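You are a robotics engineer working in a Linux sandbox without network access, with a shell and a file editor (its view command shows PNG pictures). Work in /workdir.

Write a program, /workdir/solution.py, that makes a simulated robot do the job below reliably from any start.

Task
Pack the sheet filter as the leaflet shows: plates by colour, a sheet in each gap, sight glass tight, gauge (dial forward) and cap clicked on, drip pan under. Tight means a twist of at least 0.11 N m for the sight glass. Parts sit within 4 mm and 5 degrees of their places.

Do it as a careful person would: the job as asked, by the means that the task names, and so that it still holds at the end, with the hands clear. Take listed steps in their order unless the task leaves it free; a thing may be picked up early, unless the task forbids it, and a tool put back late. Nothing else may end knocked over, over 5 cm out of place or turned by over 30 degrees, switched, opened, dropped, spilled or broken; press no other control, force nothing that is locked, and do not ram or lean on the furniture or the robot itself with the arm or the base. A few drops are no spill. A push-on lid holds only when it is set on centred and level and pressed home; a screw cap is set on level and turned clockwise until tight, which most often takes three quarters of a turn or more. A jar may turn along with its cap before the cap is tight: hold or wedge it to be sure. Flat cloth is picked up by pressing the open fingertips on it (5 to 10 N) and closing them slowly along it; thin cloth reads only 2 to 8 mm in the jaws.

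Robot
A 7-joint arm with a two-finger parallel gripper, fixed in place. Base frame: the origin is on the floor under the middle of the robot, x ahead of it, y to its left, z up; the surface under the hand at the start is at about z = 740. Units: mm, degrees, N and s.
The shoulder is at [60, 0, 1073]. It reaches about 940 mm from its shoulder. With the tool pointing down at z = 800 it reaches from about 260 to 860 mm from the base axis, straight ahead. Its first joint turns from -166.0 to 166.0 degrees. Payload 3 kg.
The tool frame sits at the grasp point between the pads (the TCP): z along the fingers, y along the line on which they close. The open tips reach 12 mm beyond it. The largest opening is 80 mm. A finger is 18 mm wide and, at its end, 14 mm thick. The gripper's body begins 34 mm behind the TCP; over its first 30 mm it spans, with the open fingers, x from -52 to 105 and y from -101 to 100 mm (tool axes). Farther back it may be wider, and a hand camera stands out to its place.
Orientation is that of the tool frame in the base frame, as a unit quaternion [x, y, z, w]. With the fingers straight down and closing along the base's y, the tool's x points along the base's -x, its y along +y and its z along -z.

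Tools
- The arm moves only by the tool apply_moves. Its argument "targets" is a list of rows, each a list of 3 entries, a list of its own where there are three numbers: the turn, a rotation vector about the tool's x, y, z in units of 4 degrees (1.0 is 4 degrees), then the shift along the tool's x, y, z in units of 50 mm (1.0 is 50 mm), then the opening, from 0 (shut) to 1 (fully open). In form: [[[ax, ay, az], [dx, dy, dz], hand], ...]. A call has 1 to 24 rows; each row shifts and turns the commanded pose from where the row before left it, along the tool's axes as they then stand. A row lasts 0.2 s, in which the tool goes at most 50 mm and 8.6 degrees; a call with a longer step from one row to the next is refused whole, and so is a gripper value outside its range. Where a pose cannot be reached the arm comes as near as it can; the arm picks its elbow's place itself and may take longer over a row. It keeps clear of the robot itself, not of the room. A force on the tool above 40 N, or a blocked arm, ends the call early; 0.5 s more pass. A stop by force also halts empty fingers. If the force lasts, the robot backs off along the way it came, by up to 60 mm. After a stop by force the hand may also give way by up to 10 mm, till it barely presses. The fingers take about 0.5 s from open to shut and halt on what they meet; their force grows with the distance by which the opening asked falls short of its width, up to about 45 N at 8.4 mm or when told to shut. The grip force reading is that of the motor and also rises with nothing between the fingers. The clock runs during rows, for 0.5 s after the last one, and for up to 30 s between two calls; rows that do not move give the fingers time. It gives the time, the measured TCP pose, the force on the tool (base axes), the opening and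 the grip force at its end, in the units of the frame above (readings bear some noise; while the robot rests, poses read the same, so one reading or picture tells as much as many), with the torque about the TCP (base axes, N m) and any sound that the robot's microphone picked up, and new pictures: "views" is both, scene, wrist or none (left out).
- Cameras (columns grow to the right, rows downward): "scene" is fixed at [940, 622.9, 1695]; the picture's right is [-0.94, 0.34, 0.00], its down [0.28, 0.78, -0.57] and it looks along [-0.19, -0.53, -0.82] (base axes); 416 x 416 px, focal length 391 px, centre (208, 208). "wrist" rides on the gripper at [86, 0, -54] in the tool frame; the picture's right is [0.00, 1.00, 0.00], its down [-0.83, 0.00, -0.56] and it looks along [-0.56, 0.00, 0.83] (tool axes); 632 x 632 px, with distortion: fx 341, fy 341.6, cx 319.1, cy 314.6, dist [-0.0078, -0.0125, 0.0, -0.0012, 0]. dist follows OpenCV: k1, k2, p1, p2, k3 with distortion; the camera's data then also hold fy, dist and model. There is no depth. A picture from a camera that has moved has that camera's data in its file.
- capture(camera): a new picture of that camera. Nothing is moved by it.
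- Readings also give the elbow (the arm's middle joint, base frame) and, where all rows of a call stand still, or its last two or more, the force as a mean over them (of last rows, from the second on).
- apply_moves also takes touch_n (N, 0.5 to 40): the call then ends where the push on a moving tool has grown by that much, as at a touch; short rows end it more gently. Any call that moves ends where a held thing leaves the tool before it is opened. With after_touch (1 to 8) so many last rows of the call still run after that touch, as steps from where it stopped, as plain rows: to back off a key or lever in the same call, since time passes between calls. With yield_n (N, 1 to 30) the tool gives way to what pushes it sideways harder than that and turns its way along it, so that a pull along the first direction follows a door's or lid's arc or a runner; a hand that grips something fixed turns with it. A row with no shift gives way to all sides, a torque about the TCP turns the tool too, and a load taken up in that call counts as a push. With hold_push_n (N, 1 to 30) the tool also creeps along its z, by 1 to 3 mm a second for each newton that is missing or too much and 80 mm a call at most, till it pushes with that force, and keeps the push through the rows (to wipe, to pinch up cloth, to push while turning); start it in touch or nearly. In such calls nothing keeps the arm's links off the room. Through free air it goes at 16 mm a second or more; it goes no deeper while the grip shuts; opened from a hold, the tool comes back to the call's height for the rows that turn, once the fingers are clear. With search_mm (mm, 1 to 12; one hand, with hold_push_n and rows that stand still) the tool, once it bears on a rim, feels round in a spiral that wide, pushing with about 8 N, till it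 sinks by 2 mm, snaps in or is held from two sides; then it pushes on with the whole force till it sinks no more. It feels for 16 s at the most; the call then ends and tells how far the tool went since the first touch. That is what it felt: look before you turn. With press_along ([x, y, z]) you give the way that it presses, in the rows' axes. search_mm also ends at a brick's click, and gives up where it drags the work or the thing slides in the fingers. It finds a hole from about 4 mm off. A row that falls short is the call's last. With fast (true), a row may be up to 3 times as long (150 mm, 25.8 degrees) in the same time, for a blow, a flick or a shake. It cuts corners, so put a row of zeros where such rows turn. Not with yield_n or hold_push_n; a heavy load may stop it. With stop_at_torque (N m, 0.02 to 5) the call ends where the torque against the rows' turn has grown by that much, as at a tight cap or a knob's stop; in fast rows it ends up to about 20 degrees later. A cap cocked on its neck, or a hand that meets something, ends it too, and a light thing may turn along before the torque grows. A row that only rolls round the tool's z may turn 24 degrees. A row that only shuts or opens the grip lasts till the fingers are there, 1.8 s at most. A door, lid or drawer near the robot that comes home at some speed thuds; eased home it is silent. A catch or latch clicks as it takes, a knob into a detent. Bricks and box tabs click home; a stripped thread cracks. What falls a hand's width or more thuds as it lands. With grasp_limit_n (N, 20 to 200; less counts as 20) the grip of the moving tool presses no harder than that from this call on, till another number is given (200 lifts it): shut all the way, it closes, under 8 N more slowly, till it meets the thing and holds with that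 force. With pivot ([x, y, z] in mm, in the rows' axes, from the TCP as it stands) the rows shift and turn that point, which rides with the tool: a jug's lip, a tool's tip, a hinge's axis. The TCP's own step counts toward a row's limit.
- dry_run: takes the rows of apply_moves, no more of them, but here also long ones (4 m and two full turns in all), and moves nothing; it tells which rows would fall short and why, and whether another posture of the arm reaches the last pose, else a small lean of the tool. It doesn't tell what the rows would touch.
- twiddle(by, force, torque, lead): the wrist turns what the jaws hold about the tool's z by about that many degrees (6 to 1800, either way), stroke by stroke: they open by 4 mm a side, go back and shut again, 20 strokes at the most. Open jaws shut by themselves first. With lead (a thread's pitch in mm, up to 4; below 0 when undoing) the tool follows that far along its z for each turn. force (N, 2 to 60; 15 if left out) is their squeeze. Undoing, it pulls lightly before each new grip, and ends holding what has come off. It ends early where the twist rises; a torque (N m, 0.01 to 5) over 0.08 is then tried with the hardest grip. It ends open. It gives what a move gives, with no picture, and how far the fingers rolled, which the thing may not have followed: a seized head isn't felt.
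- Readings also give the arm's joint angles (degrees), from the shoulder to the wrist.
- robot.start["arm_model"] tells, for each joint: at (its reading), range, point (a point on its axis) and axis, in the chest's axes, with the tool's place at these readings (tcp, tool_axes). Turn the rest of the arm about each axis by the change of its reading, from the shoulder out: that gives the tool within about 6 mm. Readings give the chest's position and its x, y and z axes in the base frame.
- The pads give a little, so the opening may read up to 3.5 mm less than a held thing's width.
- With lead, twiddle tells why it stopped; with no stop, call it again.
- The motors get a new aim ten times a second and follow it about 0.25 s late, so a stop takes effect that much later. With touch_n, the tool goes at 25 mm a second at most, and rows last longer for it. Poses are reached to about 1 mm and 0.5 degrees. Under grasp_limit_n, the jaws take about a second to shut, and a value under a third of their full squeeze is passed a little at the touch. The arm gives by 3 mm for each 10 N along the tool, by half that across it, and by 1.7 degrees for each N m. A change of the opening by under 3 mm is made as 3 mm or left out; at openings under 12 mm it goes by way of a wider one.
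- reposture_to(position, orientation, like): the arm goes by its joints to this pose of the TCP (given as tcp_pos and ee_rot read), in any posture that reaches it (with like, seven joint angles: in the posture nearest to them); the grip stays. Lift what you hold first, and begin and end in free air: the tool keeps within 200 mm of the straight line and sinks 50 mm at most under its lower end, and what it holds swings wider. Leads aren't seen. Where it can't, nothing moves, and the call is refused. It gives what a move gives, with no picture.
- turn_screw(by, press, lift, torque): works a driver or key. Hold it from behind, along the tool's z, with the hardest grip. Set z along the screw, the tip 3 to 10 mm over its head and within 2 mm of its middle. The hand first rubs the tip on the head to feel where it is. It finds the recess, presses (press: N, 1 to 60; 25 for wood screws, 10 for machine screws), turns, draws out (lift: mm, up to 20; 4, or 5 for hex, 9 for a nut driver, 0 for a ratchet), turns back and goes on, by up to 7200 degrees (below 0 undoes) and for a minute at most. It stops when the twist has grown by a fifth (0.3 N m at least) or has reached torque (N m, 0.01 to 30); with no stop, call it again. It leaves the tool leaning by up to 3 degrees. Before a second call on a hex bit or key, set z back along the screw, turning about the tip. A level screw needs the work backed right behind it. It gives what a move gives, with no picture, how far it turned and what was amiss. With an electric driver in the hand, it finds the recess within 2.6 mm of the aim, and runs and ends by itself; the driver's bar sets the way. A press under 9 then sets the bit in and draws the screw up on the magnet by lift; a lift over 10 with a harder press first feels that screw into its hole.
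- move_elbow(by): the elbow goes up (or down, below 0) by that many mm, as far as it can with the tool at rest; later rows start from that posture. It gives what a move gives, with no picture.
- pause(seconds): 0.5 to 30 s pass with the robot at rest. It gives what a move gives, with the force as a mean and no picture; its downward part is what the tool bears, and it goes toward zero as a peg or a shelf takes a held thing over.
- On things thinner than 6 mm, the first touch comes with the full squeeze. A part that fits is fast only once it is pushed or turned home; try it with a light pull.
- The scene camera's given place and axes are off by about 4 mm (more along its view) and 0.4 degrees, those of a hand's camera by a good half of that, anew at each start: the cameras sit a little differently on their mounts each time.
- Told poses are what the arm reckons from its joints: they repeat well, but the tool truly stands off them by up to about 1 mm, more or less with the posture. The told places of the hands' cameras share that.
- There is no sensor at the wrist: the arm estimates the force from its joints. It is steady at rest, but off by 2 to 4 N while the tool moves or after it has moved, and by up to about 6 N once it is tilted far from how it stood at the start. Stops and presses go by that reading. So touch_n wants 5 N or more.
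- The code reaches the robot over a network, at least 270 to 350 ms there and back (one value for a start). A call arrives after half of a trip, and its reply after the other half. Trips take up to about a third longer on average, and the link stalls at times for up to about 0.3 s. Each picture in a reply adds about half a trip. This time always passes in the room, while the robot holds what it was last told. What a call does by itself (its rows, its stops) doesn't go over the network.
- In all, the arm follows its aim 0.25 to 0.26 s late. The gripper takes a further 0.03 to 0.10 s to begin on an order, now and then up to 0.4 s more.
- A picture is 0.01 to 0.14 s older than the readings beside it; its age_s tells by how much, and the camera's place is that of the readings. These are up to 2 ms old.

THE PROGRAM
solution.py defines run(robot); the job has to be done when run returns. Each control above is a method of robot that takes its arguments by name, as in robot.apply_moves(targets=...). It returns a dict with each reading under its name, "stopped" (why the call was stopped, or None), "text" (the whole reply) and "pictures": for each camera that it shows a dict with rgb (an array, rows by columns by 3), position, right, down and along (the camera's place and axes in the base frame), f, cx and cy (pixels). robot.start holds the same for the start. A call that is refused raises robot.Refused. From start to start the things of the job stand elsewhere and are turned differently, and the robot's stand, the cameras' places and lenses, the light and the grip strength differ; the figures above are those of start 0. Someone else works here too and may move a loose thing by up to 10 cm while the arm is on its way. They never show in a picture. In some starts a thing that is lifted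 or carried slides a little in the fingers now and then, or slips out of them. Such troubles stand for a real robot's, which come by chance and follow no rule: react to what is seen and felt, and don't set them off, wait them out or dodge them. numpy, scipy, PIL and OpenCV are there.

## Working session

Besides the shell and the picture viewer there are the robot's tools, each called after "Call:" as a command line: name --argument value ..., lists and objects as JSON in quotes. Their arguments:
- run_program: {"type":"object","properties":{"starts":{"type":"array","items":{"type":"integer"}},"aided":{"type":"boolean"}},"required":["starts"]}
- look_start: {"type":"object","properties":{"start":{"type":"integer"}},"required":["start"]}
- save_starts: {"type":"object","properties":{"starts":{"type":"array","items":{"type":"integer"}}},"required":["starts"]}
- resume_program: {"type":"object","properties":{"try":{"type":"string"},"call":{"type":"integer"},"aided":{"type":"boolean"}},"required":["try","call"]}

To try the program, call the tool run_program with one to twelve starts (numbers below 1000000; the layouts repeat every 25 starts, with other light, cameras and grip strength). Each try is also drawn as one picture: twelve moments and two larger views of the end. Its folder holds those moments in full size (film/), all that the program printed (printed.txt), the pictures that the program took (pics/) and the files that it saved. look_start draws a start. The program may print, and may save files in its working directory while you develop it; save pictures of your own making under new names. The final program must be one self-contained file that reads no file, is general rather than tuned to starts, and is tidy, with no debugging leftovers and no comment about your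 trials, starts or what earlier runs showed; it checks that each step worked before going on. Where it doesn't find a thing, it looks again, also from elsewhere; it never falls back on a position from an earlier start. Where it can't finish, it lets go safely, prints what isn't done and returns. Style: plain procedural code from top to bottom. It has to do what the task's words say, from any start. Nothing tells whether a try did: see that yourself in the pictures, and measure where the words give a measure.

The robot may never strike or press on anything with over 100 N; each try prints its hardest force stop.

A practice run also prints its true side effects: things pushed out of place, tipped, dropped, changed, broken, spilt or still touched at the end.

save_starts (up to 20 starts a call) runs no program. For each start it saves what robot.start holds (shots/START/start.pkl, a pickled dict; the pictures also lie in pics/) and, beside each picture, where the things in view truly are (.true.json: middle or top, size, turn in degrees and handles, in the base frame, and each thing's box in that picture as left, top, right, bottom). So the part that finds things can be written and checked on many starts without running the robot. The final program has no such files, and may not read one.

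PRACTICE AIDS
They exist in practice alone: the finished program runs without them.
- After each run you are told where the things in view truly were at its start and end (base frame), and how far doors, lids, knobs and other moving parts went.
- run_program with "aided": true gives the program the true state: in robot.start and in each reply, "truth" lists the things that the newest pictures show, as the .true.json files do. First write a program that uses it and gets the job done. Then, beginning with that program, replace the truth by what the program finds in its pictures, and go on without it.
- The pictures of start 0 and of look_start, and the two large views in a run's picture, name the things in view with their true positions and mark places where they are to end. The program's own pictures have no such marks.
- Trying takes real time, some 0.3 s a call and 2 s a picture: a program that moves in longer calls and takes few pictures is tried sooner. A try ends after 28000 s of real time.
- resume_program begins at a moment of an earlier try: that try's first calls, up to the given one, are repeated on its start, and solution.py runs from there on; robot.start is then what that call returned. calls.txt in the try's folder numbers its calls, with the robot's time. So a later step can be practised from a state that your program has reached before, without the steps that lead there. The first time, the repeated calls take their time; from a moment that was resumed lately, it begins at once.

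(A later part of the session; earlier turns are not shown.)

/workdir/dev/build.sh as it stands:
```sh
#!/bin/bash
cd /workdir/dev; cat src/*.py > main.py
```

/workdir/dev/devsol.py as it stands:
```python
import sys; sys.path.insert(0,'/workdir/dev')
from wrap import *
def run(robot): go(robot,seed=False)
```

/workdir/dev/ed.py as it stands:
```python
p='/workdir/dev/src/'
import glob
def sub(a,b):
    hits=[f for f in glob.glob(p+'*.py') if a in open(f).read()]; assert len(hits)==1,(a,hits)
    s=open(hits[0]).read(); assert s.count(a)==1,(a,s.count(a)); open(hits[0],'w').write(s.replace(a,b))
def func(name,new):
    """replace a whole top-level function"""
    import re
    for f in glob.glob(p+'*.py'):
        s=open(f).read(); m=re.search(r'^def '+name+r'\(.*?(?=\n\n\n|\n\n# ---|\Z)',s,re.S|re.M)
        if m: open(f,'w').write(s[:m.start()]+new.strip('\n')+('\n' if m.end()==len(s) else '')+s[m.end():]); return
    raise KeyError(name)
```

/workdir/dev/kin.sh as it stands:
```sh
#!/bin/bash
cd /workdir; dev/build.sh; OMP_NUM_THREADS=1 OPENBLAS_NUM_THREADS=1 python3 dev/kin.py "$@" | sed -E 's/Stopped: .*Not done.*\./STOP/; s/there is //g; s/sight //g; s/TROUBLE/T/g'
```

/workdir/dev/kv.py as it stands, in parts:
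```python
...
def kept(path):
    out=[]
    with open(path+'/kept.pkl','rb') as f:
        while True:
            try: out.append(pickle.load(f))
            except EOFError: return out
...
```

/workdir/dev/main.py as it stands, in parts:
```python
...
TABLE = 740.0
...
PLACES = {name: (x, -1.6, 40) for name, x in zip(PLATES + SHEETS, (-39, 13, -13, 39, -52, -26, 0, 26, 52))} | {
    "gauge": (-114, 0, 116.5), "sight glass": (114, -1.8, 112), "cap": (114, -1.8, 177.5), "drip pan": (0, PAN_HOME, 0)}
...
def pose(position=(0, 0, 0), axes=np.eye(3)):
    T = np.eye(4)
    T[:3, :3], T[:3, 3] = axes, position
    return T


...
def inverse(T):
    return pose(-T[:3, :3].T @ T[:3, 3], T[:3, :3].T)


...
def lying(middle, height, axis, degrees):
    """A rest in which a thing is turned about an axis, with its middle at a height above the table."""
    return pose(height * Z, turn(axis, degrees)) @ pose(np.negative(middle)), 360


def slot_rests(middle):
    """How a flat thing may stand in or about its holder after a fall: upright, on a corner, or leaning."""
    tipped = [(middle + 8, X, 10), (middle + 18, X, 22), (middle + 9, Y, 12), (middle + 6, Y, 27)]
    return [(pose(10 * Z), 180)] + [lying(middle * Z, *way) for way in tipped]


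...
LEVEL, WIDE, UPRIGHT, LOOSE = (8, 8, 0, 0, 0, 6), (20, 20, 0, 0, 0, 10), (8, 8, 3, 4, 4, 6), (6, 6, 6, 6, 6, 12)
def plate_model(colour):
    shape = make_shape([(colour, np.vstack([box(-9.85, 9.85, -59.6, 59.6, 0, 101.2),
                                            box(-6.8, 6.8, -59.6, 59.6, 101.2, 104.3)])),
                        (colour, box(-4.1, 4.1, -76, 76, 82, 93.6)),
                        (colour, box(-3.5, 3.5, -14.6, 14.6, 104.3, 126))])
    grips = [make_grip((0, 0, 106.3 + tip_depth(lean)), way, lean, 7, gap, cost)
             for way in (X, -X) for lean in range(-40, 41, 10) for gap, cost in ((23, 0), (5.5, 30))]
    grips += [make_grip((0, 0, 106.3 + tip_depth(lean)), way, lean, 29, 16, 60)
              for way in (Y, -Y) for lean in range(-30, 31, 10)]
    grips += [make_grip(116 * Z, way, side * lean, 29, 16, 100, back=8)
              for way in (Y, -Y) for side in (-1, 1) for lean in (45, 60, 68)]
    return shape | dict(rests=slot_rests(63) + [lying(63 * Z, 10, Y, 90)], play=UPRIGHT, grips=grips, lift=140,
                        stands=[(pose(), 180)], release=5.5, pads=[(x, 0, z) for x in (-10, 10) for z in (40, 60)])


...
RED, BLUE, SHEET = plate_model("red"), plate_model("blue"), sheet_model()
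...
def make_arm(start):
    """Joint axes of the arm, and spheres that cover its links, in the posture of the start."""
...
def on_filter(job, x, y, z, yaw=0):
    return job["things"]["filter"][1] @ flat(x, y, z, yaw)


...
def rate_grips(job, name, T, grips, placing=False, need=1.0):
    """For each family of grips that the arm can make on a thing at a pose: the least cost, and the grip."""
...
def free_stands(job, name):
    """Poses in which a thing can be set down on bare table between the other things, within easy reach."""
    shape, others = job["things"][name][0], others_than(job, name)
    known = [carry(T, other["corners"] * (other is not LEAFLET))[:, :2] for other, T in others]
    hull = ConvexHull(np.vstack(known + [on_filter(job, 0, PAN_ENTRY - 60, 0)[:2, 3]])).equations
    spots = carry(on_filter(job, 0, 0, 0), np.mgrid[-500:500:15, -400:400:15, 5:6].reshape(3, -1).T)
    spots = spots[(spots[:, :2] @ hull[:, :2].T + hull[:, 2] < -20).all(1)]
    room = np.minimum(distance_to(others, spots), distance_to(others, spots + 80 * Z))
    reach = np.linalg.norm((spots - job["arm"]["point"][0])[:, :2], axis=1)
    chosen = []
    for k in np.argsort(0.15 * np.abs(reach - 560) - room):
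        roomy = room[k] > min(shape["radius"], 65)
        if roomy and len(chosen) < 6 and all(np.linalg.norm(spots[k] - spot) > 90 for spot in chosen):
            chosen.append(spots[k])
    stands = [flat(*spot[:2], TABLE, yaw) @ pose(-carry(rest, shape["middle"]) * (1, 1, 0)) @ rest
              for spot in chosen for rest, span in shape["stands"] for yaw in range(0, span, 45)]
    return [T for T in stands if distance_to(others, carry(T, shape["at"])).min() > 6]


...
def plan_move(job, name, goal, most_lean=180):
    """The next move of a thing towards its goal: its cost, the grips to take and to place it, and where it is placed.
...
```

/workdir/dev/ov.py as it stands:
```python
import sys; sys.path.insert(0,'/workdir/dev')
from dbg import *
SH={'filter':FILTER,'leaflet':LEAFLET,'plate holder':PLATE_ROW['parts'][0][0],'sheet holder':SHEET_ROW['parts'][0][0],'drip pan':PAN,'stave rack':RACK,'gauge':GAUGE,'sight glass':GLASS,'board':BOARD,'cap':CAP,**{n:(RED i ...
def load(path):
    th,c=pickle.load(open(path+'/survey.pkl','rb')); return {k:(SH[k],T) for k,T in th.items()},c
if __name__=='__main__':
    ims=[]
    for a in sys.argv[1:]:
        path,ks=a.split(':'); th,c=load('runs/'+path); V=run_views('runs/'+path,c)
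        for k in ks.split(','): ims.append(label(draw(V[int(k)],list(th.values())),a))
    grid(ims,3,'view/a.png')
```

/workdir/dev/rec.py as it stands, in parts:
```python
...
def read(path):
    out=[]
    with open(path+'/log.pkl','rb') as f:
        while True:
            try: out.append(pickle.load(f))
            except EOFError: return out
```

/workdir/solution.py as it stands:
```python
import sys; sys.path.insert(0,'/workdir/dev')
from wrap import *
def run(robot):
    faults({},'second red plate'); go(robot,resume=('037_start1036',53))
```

```bash
cd /workdir && grep -vE "capture|repos n0" runs/044_start1036/log.txt | cut -c1-200 | head -90
```

```text
plan first red plate: direct inf best inf of 1 here 0 there 36
room: drag ['first red plate'] [-39. -10.   0.] lean 0
  [1] 171.7 apply n2  [309.1, -541.3, 940.2] F [-1.9, -0.8, 0.9] w 5.2 0.0 q [-66, 17, 1, 116, 0, 47, -46] mean force: [-1.84, -0.74, 1.01]
  [3] 176.1 apply n1  [334.2, -548.8, 816.6] F [-0.7, 0.2, 0.9] w 5.2 0.0 q [-65, 33, 1, 113, -1, 34, -136]
  [4] 178.2 apply n4 {'touch_n': 8} [334.0, -549.6, 787.5] F [-1.2, 0.1, 3.7] w 5.2 0.1 q [-65, 36, 1, 112, -2, 32, -136]
  [5] 180.4 apply n6 {'hold_push_n': 8, 'press_along': [2.017376084279852e-18, -6.7985161059004446e-18, 1.0000000000000007]} [334.0, -549.6, 787.4] F [-1.8, 0.8, 8.4] w 5.2 0.2 q [-65, 36, 1, 112, -2,
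  [6] 183.6 apply n11 {'hold_push_n': 8, 'press_along': [2.017376084279852e-18, -6.7985161059004446e-18, 1.0000000000000007]} [315.6, -579.6, 771.9] F [-2.2, 0.8, 1.6] w 5.2 0.1 q [-67, 41, 1, 106, -1
TROUBLE the arm ran into something (stopped in row 11: the force on the tool passed its limit at 40 N (the readings are from after the stop); the commanded pose is now the measured one)
  [7] 185.8 apply n4 {'touch_n': 15} [315.8, -579.3, 803.6] F [0.3, 0.4, -0.6] w 5.2 0.1 q [-67, 37, 1, 108, -1, 35, -139] stops so far: 1, the hardest at 40 N
  [8] 187.5 apply n2  [315.9, -579.5, 803.8] F [0.3, 0.4, -0.4] w 79.5 0.0 q [-67, 37, 1, 108, -1, 35, -139] mean force: [0.31, 0.41, -0.51] stops so far: 1, the hardest at 40 N
confirm2 first red plate moved [4.5 5.5] colour 0.48 0.13 [-283.5   89.9   41.7] yaw 29.2 tilt 109.4
first red plate 0.56 [-308.9   85.     9.3] yaw -176.3 tilt 89.0
confirm2 first red plate moved [0.9 0.9] colour 0.70 0.76 [-309.2   84.5    8.6] yaw -120.9 tilt 89.6
off 342.9 93.2
plan first red plate: direct inf best inf of 23 here 4 there 36
room: drag ['first red plate'] [-39.  10.   0.] lean 0
  [19] 217.3 apply n2  [296.1, -566.2, 933.1] F [-2.3, 1.2, -0.1] w 6.7 0.0 q [-68, 20, 1, 112, 0, 47, -46] mean force: [-2.37, 1.17, -0.11] stops so far: 1, the hardest at 40 N
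  [21] 222.5 apply n1  [322.0, -573.2, 805.6] F [-1.0, 1.8, 2.4] w 6.7 0.1 q [-66, 36, 1, 108, -1, 36, -169] stops so far: 1, the hardest at 40 N
  [22] 224.6 apply n4 {'touch_n': 8} [322.1, -572.6, 775.6] F [2.1, -0.2, 0.9] w 6.7 0.0 q [-66, 40, 1, 107, -1, 33, -169] stops so far: 1, the hardest at 40 N
  [23] 226.7 apply n6 {'hold_push_n': 8, 'press_along': [5.3819221560859746e-18, -4.878463004974386e-18, 1.0]} [322.1, -573.4, 771.7] F [-1.3, 1.8, 8.6] w 6.7 0.0 q [-66, 41, 1, 107, -1, 32, -169] mea
  [24] 229.6 apply n10 {'hold_push_n': 8, 'press_along': [5.3819221560859746e-18, -4.878463004974386e-18, 1.0]} [287.9, -593.6, 771.7] F [0.6, -0.9, 9.3] w 6.3 0.1 q [-70, 41, 1, 106, -1, 33, -172] st
  [25] 231.4 apply n5 {'hold_push_n': 1, 'press_along': [5.3819221560859746e-18, -4.878463004974386e-18, 1.0]} [287.7, -592.6, 772.7] F [-0.1, -0.9, 1.8] w 6.7 0.0 q [-70, 41, 1, 106, -1, 33, -172] me
  [26] 232.5 apply n1  [287.6, -592.6, 775.9] F [-0.9, 1.3, -0.1] w 6.7 0.1 q [-70, 40, 1, 106, -1, 33, -172] stops so far: 1, the hardest at 40 N
  [27] 234.3 apply n4  [287.7, -592.2, 826.0] F [2.3, 1.6, -1.4] w 6.7 0.1 q [-70, 34, 1, 108, -1, 38, -172] stops so far: 1, the hardest at 40 N
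  [28] 236.0 apply n2  [287.8, -592.4, 826.0] F [2.3, 1.3, -1.6] w 79.5 0.0 q [-70, 34, 1, 108, -1, 38, -172] mean force: [2.34, 1.46, -1.62] stops so far: 1, the hardest at 40 N
confirm2 first red plate moved [1.9 0.4] colour 0.60 0.81 [-347.7   94.4    8.5] yaw 30.8 tilt 89.3
off 381.3 92.8
plan first red plate: direct inf best inf of 23 here 4 there 36
room: drag ['first red plate'] [-10.  39.   0.] lean 0
  [33] 253.0 apply n2  [263.3, -583.9, 932.5] F [0.9, 0.7, -0.2] w 6.3 0.1 q [-72, 21, 1, 111, -1, 48, -46] mean force: [0.96, 0.69, -0.13] stops so far: 1, the hardest at 40 N
  [35] 258.2 apply n1  [287.5, -593.2, 806.2] F [-1.1, -0.5, 1.2] w 6.3 0.0 q [-70, 37, 1, 107, -1, 36, -174] stops so far: 1, the hardest at 40 N
  [36] 260.3 apply n4 {'touch_n': 8} [287.6, -592.8, 776.1] F [0.6, -0.5, -0.3] w 6.3 0.1 q [-70, 40, 1, 106, -1, 33, -174] stops so far: 1, the hardest at 40 N
  [37] 262.4 apply n6 {'hold_push_n': 8, 'press_along': [2.2193946834234628e-18, -6.23102872215427e-18, 0.9999999999999998]} [287.6, -593.1, 771.6] F [-2.4, 2.5, 9.1] w 6.3 0.1 q [-70, 41, 1, 106, -2,
  [38] 265.5 apply n11 {'hold_push_n': 8, 'press_along': [2.2193946834234628e-18, -6.23102872215427e-18, 0.9999999999999998]} [254.8, -573.9, 771.5] F [0.8, -0.9, 10.0] w 6.3 0.0 q [-73, 38, 2, 113, -
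  [39] 267.4 apply n5 {'hold_push_n': 1, 'press_along': [2.2193946834234628e-18, -6.23102872215427e-18, 0.9999999999999998]} [252.9, -572.7, 771.8] F [-1.1, -0.3, 0.9] w 6.3 0.1 q [-73, 37, 2, 114, -2
  [40] 268.4 apply n1  [252.9, -572.8, 774.9] F [-1.6, -0.8, -1.8] w 6.3 0.1 q [-73, 37, 2, 114, -2, 29, -176] stops so far: 1, the hardest at 40 N
  [41] 270.2 apply n4  [252.8, -572.2, 824.1] F [-0.5, 0.4, -1.1] w 6.3 0.0 q [-73, 31, 2, 115, -2, 34, -176] stops so far: 1, the hardest at 40 N
  [42] 271.8 apply n2  [252.9, -572.4, 824.2] F [-0.4, 0.4, -1.0] w 79.9 0.0 q [-73, 31, 2, 115, -2, 34, -176] mean force: [-0.45, 0.49, -1.03] stops so far: 1, the hardest at 40 N
confirm2 first red plate moved [3.1 3.4] colour 0.52 0.68 [-358.7  133.4   12.9] yaw -149.7 tilt 92.7
off 399.4 160.0
plan first red plate: direct inf best inf of 23 here 3 there 36
room: drag ['first red plate'] [-28.  28.   0.] lean 0
  [47] 289.1 apply n2  [228.9, -564.1, 932.6] F [-1.4, 0.9, -0.6] w 5.5 0.1 q [-72, 17, -1, 118, 0, 45, -47] mean force: [-1.53, 0.87, -0.7] stops so far: 1, the hardest at 40 N
  [49] 294.3 apply n1  [258.0, -554.3, 807.8] F [-1.0, -0.4, 0.0] w 5.5 0.0 q [-71, 31, 1, 118, -1, 31, -175] stops so far: 1, the hardest at 40 N
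  [50] 296.4 apply n4 {'touch_n': 8} [258.2, -554.6, 777.7] F [-1.6, 0.6, 1.0] w 5.5 0.1 q [-71, 35, 1, 117, -1, 28, -175] stops so far: 1, the hardest at 40 N
  [51] 298.6 apply n6 {'hold_push_n': 8, 'press_along': [2.4699598461398215e-17, 6.4985470935263535e-19, 0.9999999999999994]} [258.3, -554.5, 771.6] F [-2.7, 4.8, 8.6] w 5.5 0.1 q [-71, 36, 1, 117, -1
  [52] 301.6 apply n11 {'hold_push_n': 8, 'press_along': [2.4699598461398215e-17, 6.4985470935263535e-19, 0.9999999999999994]} [219.7, -555.7, 771.7] F [0.8, 2.0, 6.9] w 5.2 0.0 q [-75, 34, 1, 119, -1
  [53] 303.5 apply n5 {'hold_push_n': 1, 'press_along': [2.4699598461398215e-17, 6.4985470935263535e-19, 0.9999999999999994]} [218.3, -555.0, 771.8] F [-0.2, 0.8, 0.5] w 5.5 0.1 q [-75, 34, 1, 120, -1
  [54] 304.7 apply n1  [218.3, -554.9, 775.5] F [-0.1, 0.0, 0.8] w 5.5 0.0 q [-75, 34, 1, 120, -1, 26, -178] stops so far: 1, the hardest at 40 N
  [55] 306.4 apply n4  [218.1, -554.3, 824.7] F [-0.9, 0.8, -1.8] w 5.5 0.0 q [-76, 27, 2, 121, -1, 32, -178] stops so far: 1, the hardest at 40 N
  [56] 308.2 apply n2  [218.3, -554.7, 825.2] F [-0.8, 0.6, -1.5] w 79.9 0.1 q [-76, 27, 2, 121, -1, 32, -178] mean force: [-0.84, 0.53, -1.57] stops so far: 1, the hardest at 40 N
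confirm2 first red plate moved [4.1 0.8] colour 0.53 0.67 [-388.1  159.7   10.9] yaw 24.3 tilt 91.8
off 434.4 159.7
plan first red plate: direct inf best inf of 23 here 4 there 36
room: drag ['first red plate'] [10. 39.  0.] lean 0
  [61] 325.8 apply n2  [189.7, -564.0, 933.7] F [-0.5, -0.4, 1.1] w 5.9 0.1 q [-77, 15, 0, 120, 0, 45, -47] mean force: [-0.62, -0.48, 1.21] stops so far: 1, the hardest at 40 N
  [63] 330.9 apply n1  [218.5, -556.4, 807.2] F [-0.7, 1.1, 0.4] w 5.9 0.1 q [-75, 30, 1, 120, -1, 30, -173] stops so far: 1, the hardest at 40 N
  [64] 333.0 apply n4 {'touch_n': 8} [218.6, -556.3, 776.6] F [-1.1, -1.0, -1.1] w 5.9 0.1 q [-75, 34, 1, 119, -1, 27, -172] stops so far: 1, the hardest at 40 N
  [65] 335.3 apply n6 {'hold_push_n': 8, 'press_along': [2.2648468196035646e-17, 1.2546004267828685e-18, 0.9999999999999991]} [218.8, -556.9, 771.8] F [-2.1, 0.5, 7.2] w 5.9 0.0 q [-75, 35, 1, 119, -1
  [66] 338.2 apply n10 {'hold_push_n': 8, 'press_along': [2.2648468196035646e-17, 1.2546004267828685e-18, 0.9999999999999991]} [199.1, -524.0, 771.6] F [-0.9, 1.5, 8.2] w 5.9 0.0 q [-76, 31, 1, 127, -
  [67] 340.1 apply n5 {'hold_push_n': 1, 'press_along': [2.2648468196035646e-17, 1.2546004267828685e-18, 0.9999999999999991]} [198.4, -522.4, 771.6] F [-0.2, 2.5, -0.2] w 5.9 0.1 q [-76, 30, 1, 127, -
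  [68] 341.2 apply n1  [198.2, -521.9, 774.1] F [-0.5, 3.1, -0.6] w 5.9 0.0 q [-76, 30, 1, 128, -2, 23, -173] stops so far: 1, the hardest at 40 N
  [69] 342.9 apply n4  [198.8, -521.8, 824.3] F [-0.2, 1.4, -0.4] w 5.9 0.1 q [-77, 23, 2, 129, -1, 28, -173] stops so far: 1, the hardest at 40 N
  [70] 344.6 apply n2  [198.8, -521.9, 824.1] F [0.0, 1.5, -0.3] w 79.9 0.1 q [-77, 23, 2, 129, -1, 28, -173] mean force: [-0.08, 1.39, -0.29] stops so far: 1, the hardest at 40 N
confirm2 first red plate moved [1.5 0.8] colour 0.57 0.70 [-378.2  198.6   11.7] yaw 23.1 tilt 92.5
off 438.3 159.5
plan first red plate: direct inf best inf of 23 here 3 there 36
room: drag ['first red plate'] [39. 10.  0.] lean 0
  [75] 360.7 apply n2  [170.1, -530.3, 933.6] F [-0.7, 1.2, -1.1] w 5.2 0.0 q [-79, 10, 0, 128, 0, 42, -47] mean force: [-0.77, 1.2, -1.06] stops so far: 1, the hardest at 40 N
  [77] 364.1 apply n1  [192.8, -541.7, 807.2] F [-1.1, -0.3, 0.5] w 5.2 0.1 q [-75, 27, -1, 125, 1, 28, 5] stops so far: 1, the hardest at 40 N
  [78] 366.2 apply n4 {'touch_n': 8} [192.7, -541.1, 776.9] F [-1.6, 2.6, -1.2] w 5.2 0.0 q [-75, 32, -1, 124, 1, 24, 5] stops so far: 1, the hardest at 40 N
  [79] 368.3 apply n6 {'hold_push_n': 8, 'press_along': [-2.9157463689895544e-17, -5.013617269927171e-18, 0.9999999999999991]} [192.6, -541.1, 771.8] F [-1.3, 4.3, 7.0] w 5.2 0.1 q [-75, 32, -1, 124, 
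  [80] 371.4 apply n11 {'hold_push_n': 8, 'press_along': [-2.9157463689895544e-17, -5.013617269927171e-18, 0.9999999999999991]} [212.5, -508.2, 771.8] F [-0.2, 2.2, 9.6] w 5.2 0.1 q [-72, 30, -1, 130,
  [81] 373.2 apply n5 {'hold_push_n': 1, 'press_along': [-2.9157463689895544e-17, -5.013617269927171e-18, 0.9999999999999991]} [212.2, -506.7, 772.8] F [-0.1, 1.8, 0.8] w 5.2 0.1 q [-72, 29, -1, 130, 
  [82] 374.3 apply n1  [212.3, -506.7, 775.8] F [0.2, 0.3, 1.5] w 5.2 0.0 q [-72, 29, -1, 130, 1, 21, 8] stops so far: 1, the hardest at 40 N
  [83] 376.0 apply n4  [212.3, -506.1, 825.0] F [-0.4, -1.8, -0.6] w 5.2 0.2 q [-71, 22, -2, 132, 1, 27, 8] stops so far: 1, the hardest at 40 N
  [84] 377.8 apply n2  [212.3, -506.2, 825.1] F [-0.6, -1.7, -0.9] w 79.9 0.1 q [-71, 22, -2, 131, 1, 27, 8] mean force: [-0.7, -1.66, -0.83] stops so far: 1, the hardest at 40 N
confirm2 first red plate moved [2.3 0.7] colour 0.58 0.70 [-340.   208.8   12.3] yaw 20.2 tilt 93.2
off 408.6 159.5
plan first red plate: direct inf best inf of 23 here 3 there 36
room: drag ['first red plate'] [28. 28.  0.] lean 4
  [89] 389.3 apply n2  [189.9, -497.6, 934.0] F [0.5, -2.4, 1.6] w 5.9 0.1 q [-72, 6, -3, 133, 0, 41, -47] mean force: [0.59, -2.41, 1.43] stops so far: 1, the hardest at 40 N
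  [91] 393.2 apply n1  [212.3, -509.1, 808.0] F [-2.0, 1.2, 0.5] w 5.9 0.1 q [-74, 25, 0, 128, 3, 31, 24] stops so far: 1, the hardest at 40 N
  [92] 395.4 apply n4 {'touch_n': 8} [212.7, -507.2, 778.0] F [-2.0, 0.4, 0.0] w 5.9 0.1 q [-74, 29, 0, 127, 3, 27, 24] stops so far: 1, the hardest at 40 N
  [93] 397.5 apply n6 {'hold_push_n': 8, 'press_along': [-0.06975647374405565, 5.105703712694544e-19, 0.9975640502598291]} [212.7, -507.5, 772.2] F [-0.7, 0.5, 7.5] w 5.9 0.1 q [-74, 30, 0, 127, 4, 26
  [94] 400.5 apply n11 {'hold_push_n': 8, 'press_along': [-0.06975647374405565, 5.105703712694544e-19, 0.9975640502598291]} [212.6, -468.4, 772.3] F [-0.8, -0.1, 7.1] w 5.9 0.0 q [-72, 26, 0, 135, 4, 
  [95] 402.4 apply n5 {'hold_push_n': 1, 'press_along': [-0.06975647374405565, 5.105703712694544e-19, 0.9975640502598291]} [212.9, -467.6, 772.3] F [0.2, -1.2, 1.9] w 5.9 0.0 q [-72, 26, 0, 135, 4, 22
  [96] 403.6 apply n1  [212.7, -467.3, 774.3] F [-0.6, 2.0, 0.4] w 5.9 0.0 q [-72, 26, 0, 135, 4, 23, 24] stops so far: 1, the hardest at 40 N
  [97] 405.3 apply n4  [212.1, -470.3, 824.5] F [1.2, 1.4, -0.8] w 5.9 0.1 q [-72, 18, -1, 136, 4, 29, 24] stops so far: 1, the hardest at 40 N
  [98] 407.0 apply n2  [212.2, -470.3, 824.3] F [1.4, 1.4, -0.8] w 79.9 0.1 q [-72, 18, -1, 136, 4, 29, 24] mean force: [1.29, 1.4, -0.77] stops so far: 1, the hardest at 40 N
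```

```bash
cd /workdir && python3 - <<'E'
import sys; sys.path.insert(0,'/workdir/dev')
from ed import *
sub('''stands=[(pose(), 180)], release=5.5''','''stands=[(pose(), 360)], release=5.5''')
E
dev/build.sh; cat > /tmp/f6.py <<'E'
import sys; sys.path.insert(0,'/workdir/dev')
from main import *
import ov,kv,pickle,main,time
from rec import read
np.set_printoptions(suppress=True,precision=2)
main.log=lambda job,*t:print(*t)
path='/workdir/runs/044_start1036'
K=kv.kept(path); name='first red plate'
start=read('/workdir/runs/037_start1036')[0][2]
for k in K[1:10]:
    if k[2]!=name: continue
    th=dict(k[4]); th[name]=k[3][0]
    job=dict(arm=make_arm(start),things={k:(ov.SH[k],T) for k,T in th.items()},homes={},floor=TABLE,held=None,hindered=[],left=list(PLACES))
    goal=on_filter(job,*PLACES[name]); F=th['filter']
    cost,take,place,target=plan_move(job,name,goal,40)
    print('   ',k[0],k[1],take and take['lean'],[(g['lean'],round(c)) for c,g in rate_grips(job,name,job['things'][name][1],RED['grips']).values()])
print(np.unique(np.array([ (inverse(F)@T)[:2,3].round() for T in free_stands(job,name)]),axis=0), F[:3,3])
E
python3 /tmp/f6.py;  grep -vE "capture|repos n0" runs/044_start1036/log.txt | cut -c1-150 | sed -n 91,135p
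```

```text
plan first red plate: direct inf best inf of 45 here 4 there 36
    confirm 18 None [(60, 91), (68, 83), (60, 91), (68, 83)]
plan first red plate: direct inf best inf of 45 here 4 there 36
    confirm 32 None [(60, 99), (68, 81), (60, 98), (68, 81)]
plan first red plate: direct inf best inf of 45 here 3 there 36
    confirm 46 None [(60, 103), (68, 93), (68, 93)]
plan first red plate: direct inf best inf of 45 here 4 there 36
    confirm 60 None [(60, 100), (68, 90), (60, 105), (68, 90)]
plan first red plate: direct inf best inf of 45 here 3 there 36
    confirm 74 None [(60, 102), (68, 92), (68, 92)]
plan first red plate: direct inf best inf of 45 here 3 there 36
    confirm 88 None [(60, 103), (68, 93), (68, 93)]
plan first red plate: direct inf best 290 of 23 here 5 there 36
    confirm 102 45 [(45, 120), (60, 100), (68, 91), (60, 106), (68, 91)]
plan first red plate: direct inf best 290 of 23 here 5 there 36
    confirm 105 45 [(45, 120), (60, 100), (68, 91), (60, 106), (68, 91)]
plan first red plate: direct 34 best 34 of 1 here 32 there 36
    hand 113 0 [(40, 72), (30, 38), (20, 31), (10, 24), (0, 19), (0, 42), (10, 53), (40, 57), (30, 23), (20, 16), (10, 9), (0, 4), (0, 27), (10, 38), (30, 75), (20, 59), (10, 43), (0, 34), (10, 38), (20, 45), (30, 53), (30, 59), (20, 45), (10, 38), (0, 34), (10, 43), (20, 59), (30, 75), (45, 83), (60, 96), (68, 117), (45, 113)]
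[[  10. -205.]
 [  85. -145.]
 [ 220.   35.]] [ 617.01 -356.41  740.  ]
confirm2 first red plate moved [5.1 1.3] colour 0.51 0.68 [-312.   236.4   11. ] yaw 19.0 tilt 91.9
off 398.7 159.6
plan first red plate: direct inf best 290 of 12 here 5 there 36
  [103] 415.6 apply n2  [189.5, -458.4, 935.0] F [-1.3, 1.0, -1.4] w 45.1 0.1 q [-66, 0, -8, 141, 0, 39, -47] mean force: [-1.23, 0.9, -1.4] stops so 
confirm1 first red plate moved [2.2 0.6] colour 0.91 0.60 [-310.1  237.5   13.6] yaw 18.4 tilt 91.9
  [106] 420.6 apply n1  [189.1, -544.9, 775.4] F [-0.8, -0.5, 1.3] w 45.1 0.1 q [-82, 54, -2, 82, 18, 89, 15] stops so far: 1, the hardest at 40 N
  [107] 422.7 apply n3 {'touch_n': 8} [194.8, -524.4, 755.8] F [-0.9, 0.4, -0.6] w 45.1 0.1 q [-81, 53, -2, 87, 19, 85, 14] stops so far: 1, the harde
  [108] 424.2 apply n2  [194.8, -524.2, 755.6] F [-0.8, 0.4, -0.4] w 29.6 45.0 q [-81, 53, -2, 87, 19, 85, 15] mean force: [-0.92, 0.49, -0.36] stops 
took first red plate lean 45 drop 0 o45
  [109] 426.8 apply n8  [194.8, -523.7, 894.7] F [-1.1, -1.1, -0.6] w 29.6 45.5 q [-80, 38, -3, 91, 19, 96, 17] stops so far: 1, the hardest at 40 N
in hand first red plate 0.66 [-0.4 -0.1  0.6] [-0.2 -1.9  0.1]
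  [114] 437.6 apply n1  [748.1, -183.2, 1001.5] F [-2.5, -1.8, -3.5] w 29.6 44.9 q [-27, 47, 3, 62, 36, 92, -121] stops so far: 1, the hardest at 40 N
  [115] 438.7 apply n1  [748.2, -182.8, 980.3] F [-2.2, -0.8, -1.6] w 29.6 45.0 q [-27, 48, 3, 63, 36, 90, -122] stops so far: 1, the hardest at 40 N
  [116] 444.4 apply n12 {'touch_n': 8} [748.6, -182.3, 861.6] F [-1.4, 0.7, 0.5] w 29.6 44.9 q [-26, 57, 2, 64, 38, 82, -128] stops so far: 1, the har
set down left 0.0 over -0.2
  [117] 445.4 apply n1  [748.5, -182.3, 861.6] F [-1.1, 0.7, -1.7] w 29.6 45.4 q [-26, 57, 2, 65, 38, 82, -128] stops so far: 1, the hardest at 40 N
  [118] 446.9 apply n2  [748.5, -182.3, 861.6] F [-1.4, 0.6, -2.2] w 34.8 0.0 q [-26, 57, 2, 65, 38, 82, -128] mean force: [-1.32, 0.65, -2.05] stops 
  [119] 448.6 apply n4  [747.6, -216.1, 897.9] F [-0.8, -1.0, -1.2] w 34.8 0.1 q [-28, 58, 2, 57, 36, 88, -126] stops so far: 1, the hardest at 40 N
  [120] 450.3 apply n2  [747.6, -216.0, 898.0] F [-0.6, -1.0, -1.0] w 79.9 0.2 q [-28, 58, 2, 57, 36, 88, -126] mean force: [-0.69, -1.0, -0.93] stops
confirm2 first red plate moved [0.5 0.5] colour 0.92 0.83 [2.201e+02 3.430e+01 2.000e-01] yaw 44.9 tilt 0.1
off 264.6 44.9
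plan first red plate: direct 33 best 33 of 1 here 34 there 36
  [126] 463.2 apply n2  [726.9, -189.2, 985.3] F [-1.1, 1.1, -0.8] w 30.0 0.2 q [-16, 30, 1, 89, 0, 62, -46] mean force: [-1.01, 0.99, -0.84] stops so
confirm1 first red plate moved [0.2 0. ] colour 0.99 0.90 [2.202e+02 3.430e+01 2.000e-01] yaw 44.8 tilt 0.1
  [129] 466.8 apply n1  [748.6, -176.3, 889.2] F [-1.2, 0.4, 1.6] w 30.0 0.1 q [-14, 40, 0, 87, 0, 53, -14] stops so far: 1, the hardest at 40 N
  [130] 468.9 apply n4 {'touch_n': 8} [748.6, -176.3, 858.2] F [1.2, -0.1, -0.1] w 30.0 0.1 q [-14, 43, 0, 87, 0, 50, -14] stops so far: 1, the hardes
  [131] 470.4 apply n2  [748.6, -176.2, 858.5] F [1.4, -0.1, -0.2] w 6.7 44.6 q [-14, 43, 0, 87, 0, 50, -14] mean force: [1.29, -0.08, -0.19] stops so
took first red plate lean 0 drop 0 o30
  [132] 472.9 apply n8  [748.4, -175.9, 998.3] F [-1.5, -0.5, -2.0] w 6.7 45.1 q [-14, 33, -1, 82, 0, 65, -14] stops so far: 1, the hardest at 40 N
in hand first red plate 0.89 [-0.3  0.   0.3] [-0.  -0.3  0.1]
  [136] 479.0 apply n1  [590.1, -385.0, 1038.7] F [0.6, 2.1, -1.4] w 6.7 44.9 q [-35, 20, -1, 96, 1, 64, 8] stops so far: 1, the hardest at 40 N
  [137] 480.3 apply n1  [590.2, -385.0, 1016.7] F [-1.1, -1.5, -0.1] w 6.7 44.8 q [-35, 21, -1, 98, 1, 61, 8] stops so far: 1, the hardest at 40 N
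  [138] 485.9 apply n12 {'touch_n': 8} [590.4, -384.8, 898.7] F [-1.8, 2.8, 4.2] w 6.7 45.4 q [-34, 30, -2, 103, 1, 48, 8] stops so far: 1, the hardes
set down left 0.0 over 0.1
  [139] 487.0 apply n1  [590.4, -384.8, 898.7] F [-0.6, 1.6, 0.8] w 6.7 45.6 q [-34, 30, -2, 103, 1, 48, 8] stops so far: 1, the hardest at 40 N
  [140] 488.4 apply n2  [590.4, -384.9, 898.7] F [-0.5, 1.7, 0.7] w 12.9 0.0 q [-35, 30, -2, 103, 1, 48, 8] mean force: [-0.56, 1.77, 0.85] stops so f
  [141] 490.1 apply n4  [590.0, -384.2, 947.5] F [-0.4, 0.5, -0.3] w 12.9 0.0 q [-34, 26, -2, 102, 1, 53, 8] stops so far: 1, the hardest at 40 N
confirm1 first red plate moved [0.4 0.1] colour 0.99 0.83 [-38.9  -1.4  39.9] yaw 0.3 tilt 0.1
off 0.4 0.3
plan second red plate: direct 13 best 13 of 1 here 42 there 32
  [143] 492.3 apply n2  [590.0, -384.4, 947.6] F [-0.5, 0.6, 0.3] w 30.0 0.0 q [-34, 26, -2, 101, 1, 53, 8] mean force: [-0.53, 0.69, 0.18] stops so f
confirm1 second red plate moved [0.3 0. ] colour 0.94 0.86 [-243.5  125.8   10. ] yaw 28.7 tilt 0.0
  [146] 496.3 apply n1  [355.5, -439.0, 898.6] F [-2.0, 0.4, 1.6] w 30.0 0.1 q [-54, 12, -2, 132, 0, 36, -40] stops so far: 1, the hardest at 40 N
  [147] 498.4 apply n4 {'touch_n': 8} [356.0, -439.1, 868.5] F [-0.8, -0.4, 0.7] w 30.0 0.0 q [-54, 16, -2, 132, 1, 32, -40] stops so far: 1, the hard
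  [148] 499.9 apply n2  [355.9, -439.0, 868.3] F [-0.9, -0.4, 0.6] w 6.7 44.9 q [-54, 16, -2, 132, 1, 32, -40] mean force: [-0.96, -0.39, 0.7] stops s
```

```bash
cd /workdir && python3 - <<'E'
import sys; sys.path.insert(0,'/workdir/dev')
from ed import *
sub('''    return shape | dict(rests=slot_rests(63) + [lying(63 * Z, 10, Y, 90)], play=UPRIGHT, grips=grips, lift=140,
                        stands=[(pose(), 360)], release=5.5, pads=[(x, 0, z) for x in (-10, 10) for z in (40, 60)])''',
'''    on_face = [lying(63 * Z, 10, Y, degrees) for degrees in (90, -90)]
    return shape | dict(rests=slot_rests(63) + on_face[:1], play=UPRIGHT, grips=grips, lift=140, release=5.5,
                        stands=[(pose(), 360), *on_face], pads=[(x, 0, z) for x in (-10, 10) for z in (40, 60)])''')
E
dev/build.sh; cat >> /tmp/f6.py <<'E'
th=dict(K[1][4]); job['things'][name]=RED,K[1][3][0]
for k in range(5):
    t=time.time(); cost,take,place,target=plan_move(job,name,goal,40); print(take and take['lean'],time.time()-t)
    if np.isinf(cost) or target is goal: break
    print((inverse(F)@target)[:3].round(1).tolist()); job['things'][name]=RED,target
E
python3 /tmp/f6.py
```

```text
plan first red plate: direct inf best inf of 85 here 4 there 36
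    confirm 18 None [(60, 91), (68, 83), (60, 91), (68, 83)]
plan first red plate: direct inf best inf of 85 here 4 there 36
    confirm 32 None [(60, 99), (68, 81), (60, 98), (68, 81)]
plan first red plate: direct inf best inf of 85 here 3 there 36
    confirm 46 None [(60, 103), (68, 93), (68, 93)]
plan first red plate: direct inf best inf of 85 here 4 there 36
    confirm 60 None [(60, 100), (68, 90), (60, 105), (68, 90)]
plan first red plate: direct inf best inf of 85 here 3 there 36
    confirm 74 None [(60, 102), (68, 92), (68, 92)]
plan first red plate: direct inf best inf of 85 here 3 there 36
    confirm 88 None [(60, 103), (68, 93), (68, 93)]
plan first red plate: direct inf best 290 of 43 here 5 there 36
    confirm 102 45 [(45, 120), (60, 100), (68, 91), (60, 106), (68, 91)]
plan first red plate: direct inf best 290 of 43 here 5 there 36
    confirm 105 45 [(45, 120), (60, 100), (68, 91), (60, 106), (68, 91)]
plan first red plate: direct 34 best 34 of 1 here 32 there 36
    hand 113 0 [(40, 72), (30, 38), (20, 31), (10, 24), (0, 19), (0, 42), (10, 53), (40, 57), (30, 23), (20, 16), (10, 9), (0, 4), (0, 27), (10, 38), (30, 75), (20, 59), (10, 43), (0, 34), (10, 38), (20, 45), (30, 53), (30, 59), (20, 45), (10, 38), (0, 34), (10, 43), (20, 59), (30, 75), (45, 83), (60, 96), (68, 117), (45, 113)]
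[[ -53. -205.]
 [ -35. -250.]
 [ -35. -160.]
 [  10. -268.]
 [  10. -205.]
 [  10. -142.]
 [  55. -250.]
 [  55. -160.]
 [  73. -205.]
 [  85. -145.]
 [ 220.  -28.]
 [ 220.   35.]
 [ 220.   98.]] [ 617.01 -356.41  740.  ]
plan first red plate: direct inf best inf of 85 here 4 there 36
None 3.7688004970550537
```

```bash
cd /workdir && python3 - <<'E'
import sys; sys.path.insert(0,'/workdir/dev')
from ed import *
sub('''[:, :2] for other, T in others]
    hull''','''[:, :2] for other, T in job["things"].values()]
    hull''')
E
dev/build.sh; python3 /tmp/f6.py | cut -c1-200
```

```text
plan first red plate: direct inf best 257 of 67 here 4 there 36
    confirm 18 68 [(60, 91), (68, 83), (60, 91), (68, 83)]
plan first red plate: direct inf best 255 of 91 here 4 there 36
    confirm 32 68 [(60, 99), (68, 81), (60, 98), (68, 81)]
plan first red plate: direct inf best 266 of 115 here 3 there 36
    confirm 46 68 [(60, 103), (68, 93), (68, 93)]
plan first red plate: direct inf best 261 of 113 here 4 there 36
    confirm 60 68 [(60, 100), (68, 90), (60, 105), (68, 90)]
plan first red plate: direct inf best 259 of 133 here 3 there 36
    confirm 74 68 [(60, 102), (68, 92), (68, 92)]
plan first red plate: direct inf best 263 of 113 here 3 there 36
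    confirm 88 68 [(60, 103), (68, 93), (68, 93)]
plan first red plate: direct inf best 260 of 101 here 5 there 36
    confirm 102 68 [(45, 120), (60, 100), (68, 91), (60, 106), (68, 91)]
plan first red plate: direct inf best 261 of 97 here 5 there 36
    confirm 105 68 [(45, 120), (60, 100), (68, 91), (60, 106), (68, 91)]
plan first red plate: direct 34 best 34 of 1 here 32 there 36
    hand 113 0 [(40, 72), (30, 38), (20, 31), (10, 24), (0, 19), (0, 42), (10, 53), (40, 57), (30, 23), (20, 16), (10, 9), (0, 4), (0, 27), (10, 38), (30, 75), (20, 59), (10, 43), (0, 34), (10, 38), (
[[ -53. -205.]
 [ -35. -250.]
 [ -35. -160.]
 [  10. -268.]
 [  10. -205.]
 [  10. -142.]
 [  55. -250.]
 [  55. -160.]
 [  73. -205.]
 [  85. -145.]
 [ 220.  -28.]
 [ 220.   35.]
 [ 220.   98.]] [ 617.01 -356.41  740.  ]
plan first red plate: direct inf best 257 of 67 here 4 there 36
68 2.477806329727173
[[-0.7, -0.7, 0.0, -395.0], [0.7, -0.7, 0.0, 35.0], [0.0, 0.0, 1.0, 0.0]]
plan first red plate: direct 33 best 33 of 1 here 51 there 36
0 0.12091183662414551
```

Call:
resume_program --try "037_start1036" --call 53

```text
start 1036: the program ran to its end; ended at 358 s after 92 calls; force stops 0; side effects: none; picture: runs/045_start1036/film.png
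truly, at the start (base frame, mm): inlet plate middle [342.0, -487.0, 813.0], turned 74.0 degrees; outlet plate middle [370.0, -391.0, 813.0], turned 74.0 degrees; inlet plate middle [356.0, -439.0, 813.0], turned 74.0 degrees; outlet plate middle [384.0, -343.0, 813.0], turned 74.0 degrees; filter sheet middle [523.0, -641.0, 810.0], turned 61.0 degrees; filter sheet middle [541.0, -608.0, 810.0], turned 61.0 degrees; filter sheet middle [560.0, -575.0, 810.0], turned 61.0 degrees; filter sheet middle [578.0, -542.0, 810.0], turned 61.0 degrees; filter sheet middle [597.0, -508.0, 810.0], turned 61.0 degrees; drip pan middle [866.0, -295.0, 755.0], turned 40.0 degrees; pressure gauge middle [899.0, -193.0, 756.0], turned 15.0 degrees; sight glass middle [900.0, -103.0, 787.0], turned 26.0 degrees; vent cap middle [860.0, -58.0, 757.0], turned -53.0 degrees; leaflet middle [590.0, -93.0, 873.0], turned 46.0 degrees; plate holder middle [363.0, -415.0, 753.0], turned 74.0 degrees
truly, at the end (base frame, mm): inlet plate middle [591.0, -385.0, 843.0], turned -135.0 degrees; outlet plate middle [370.0, -391.0, 813.0], turned 74.0 degrees; inlet plate middle [628.0, -348.0, 843.0], turned 45.0 degrees; outlet plate middle [384.0, -343.0, 813.0], turned 74.0 degrees; filter sheet middle [523.0, -641.0, 810.0], turned 61.0 degrees; filter sheet middle [541.0, -608.0, 810.0], turned 61.0 degrees; filter sheet middle [560.0, -575.0, 810.0], turned 61.0 degrees; filter sheet middle [578.0, -542.0, 810.0], turned 61.0 degrees; filter sheet middle [597.0, -508.0, 810.0], turned 61.0 degrees; drip pan middle [866.0, -295.0, 755.0], turned 40.0 degrees; pressure gauge middle [899.0, -193.0, 756.0], turned 15.0 degrees; sight glass middle [900.0, -103.0, 787.0], turned 26.0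 degrees; vent cap middle [860.0, -58.0, 757.0], turned -53.0 degrees; leaflet middle [590.0, -93.0, 873.0], turned 46.0 degrees
Stopped: practice ends. Not done: second red plate, first blue plate, second blue plate, sheet 1, sheet 2, sheet 3, sheet 4, sheet 5, gauge, sight glass, cap, drip pan.
98
```

```bash
cd /workdir; grep -E "^(plan|room|took|TROUBLE|off|in hand|set down)" runs/045_start1036/log.txt | cut -c1-150; cp dev/devsol.py solution.py; (nohup dev/kin.sh all > /tmp/kin.out 2>&1 &)
```

```text
plan first red plate: direct inf best inf of 1 here 0 there 36
room: drag ['first red plate'] [-39. -10.   0.] lean 0
off 344.8 92.9
plan first red plate: direct inf best 256 of 67 here 4 there 36
took first red plate lean 68 drop 0 o45
in hand first red plate 0.71 [-1.1  0.   1.8] [-0.1 -0.3  0. ]
set down left 0.0 over 0.8
off 358.9 45.4
plan first red plate: direct 33 best 33 of 1 here 45 there 36
took first red plate lean 0 drop 0 o30
in hand first red plate 0.89 [-0.2  0.   0.7] [-0.1 -0.1  0. ]
set down left 0.0 over -0.4
off 0.6 0.2
plan second red plate: direct 13 best 13 of 1 here 42 there 32
took second red plate lean 0 drop 0 o30
in hand second red plate 0.88 [-0.  0. -0.] [-0.  -0.1  0.1]
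set down left 0.0 over 0.0
off 0.4 0.1
TROUBLE again: practice ends
plan second red plate: direct 13 best 13 of 1 here 34 there 32
took second red plate lean 0 drop 0 o30
in hand second red plate 0.86 [-0.1  0.1  0. ] [ 0.   0.2 -0. ]
set down left 0.0 over -0.0
off 0.3 0.3
```

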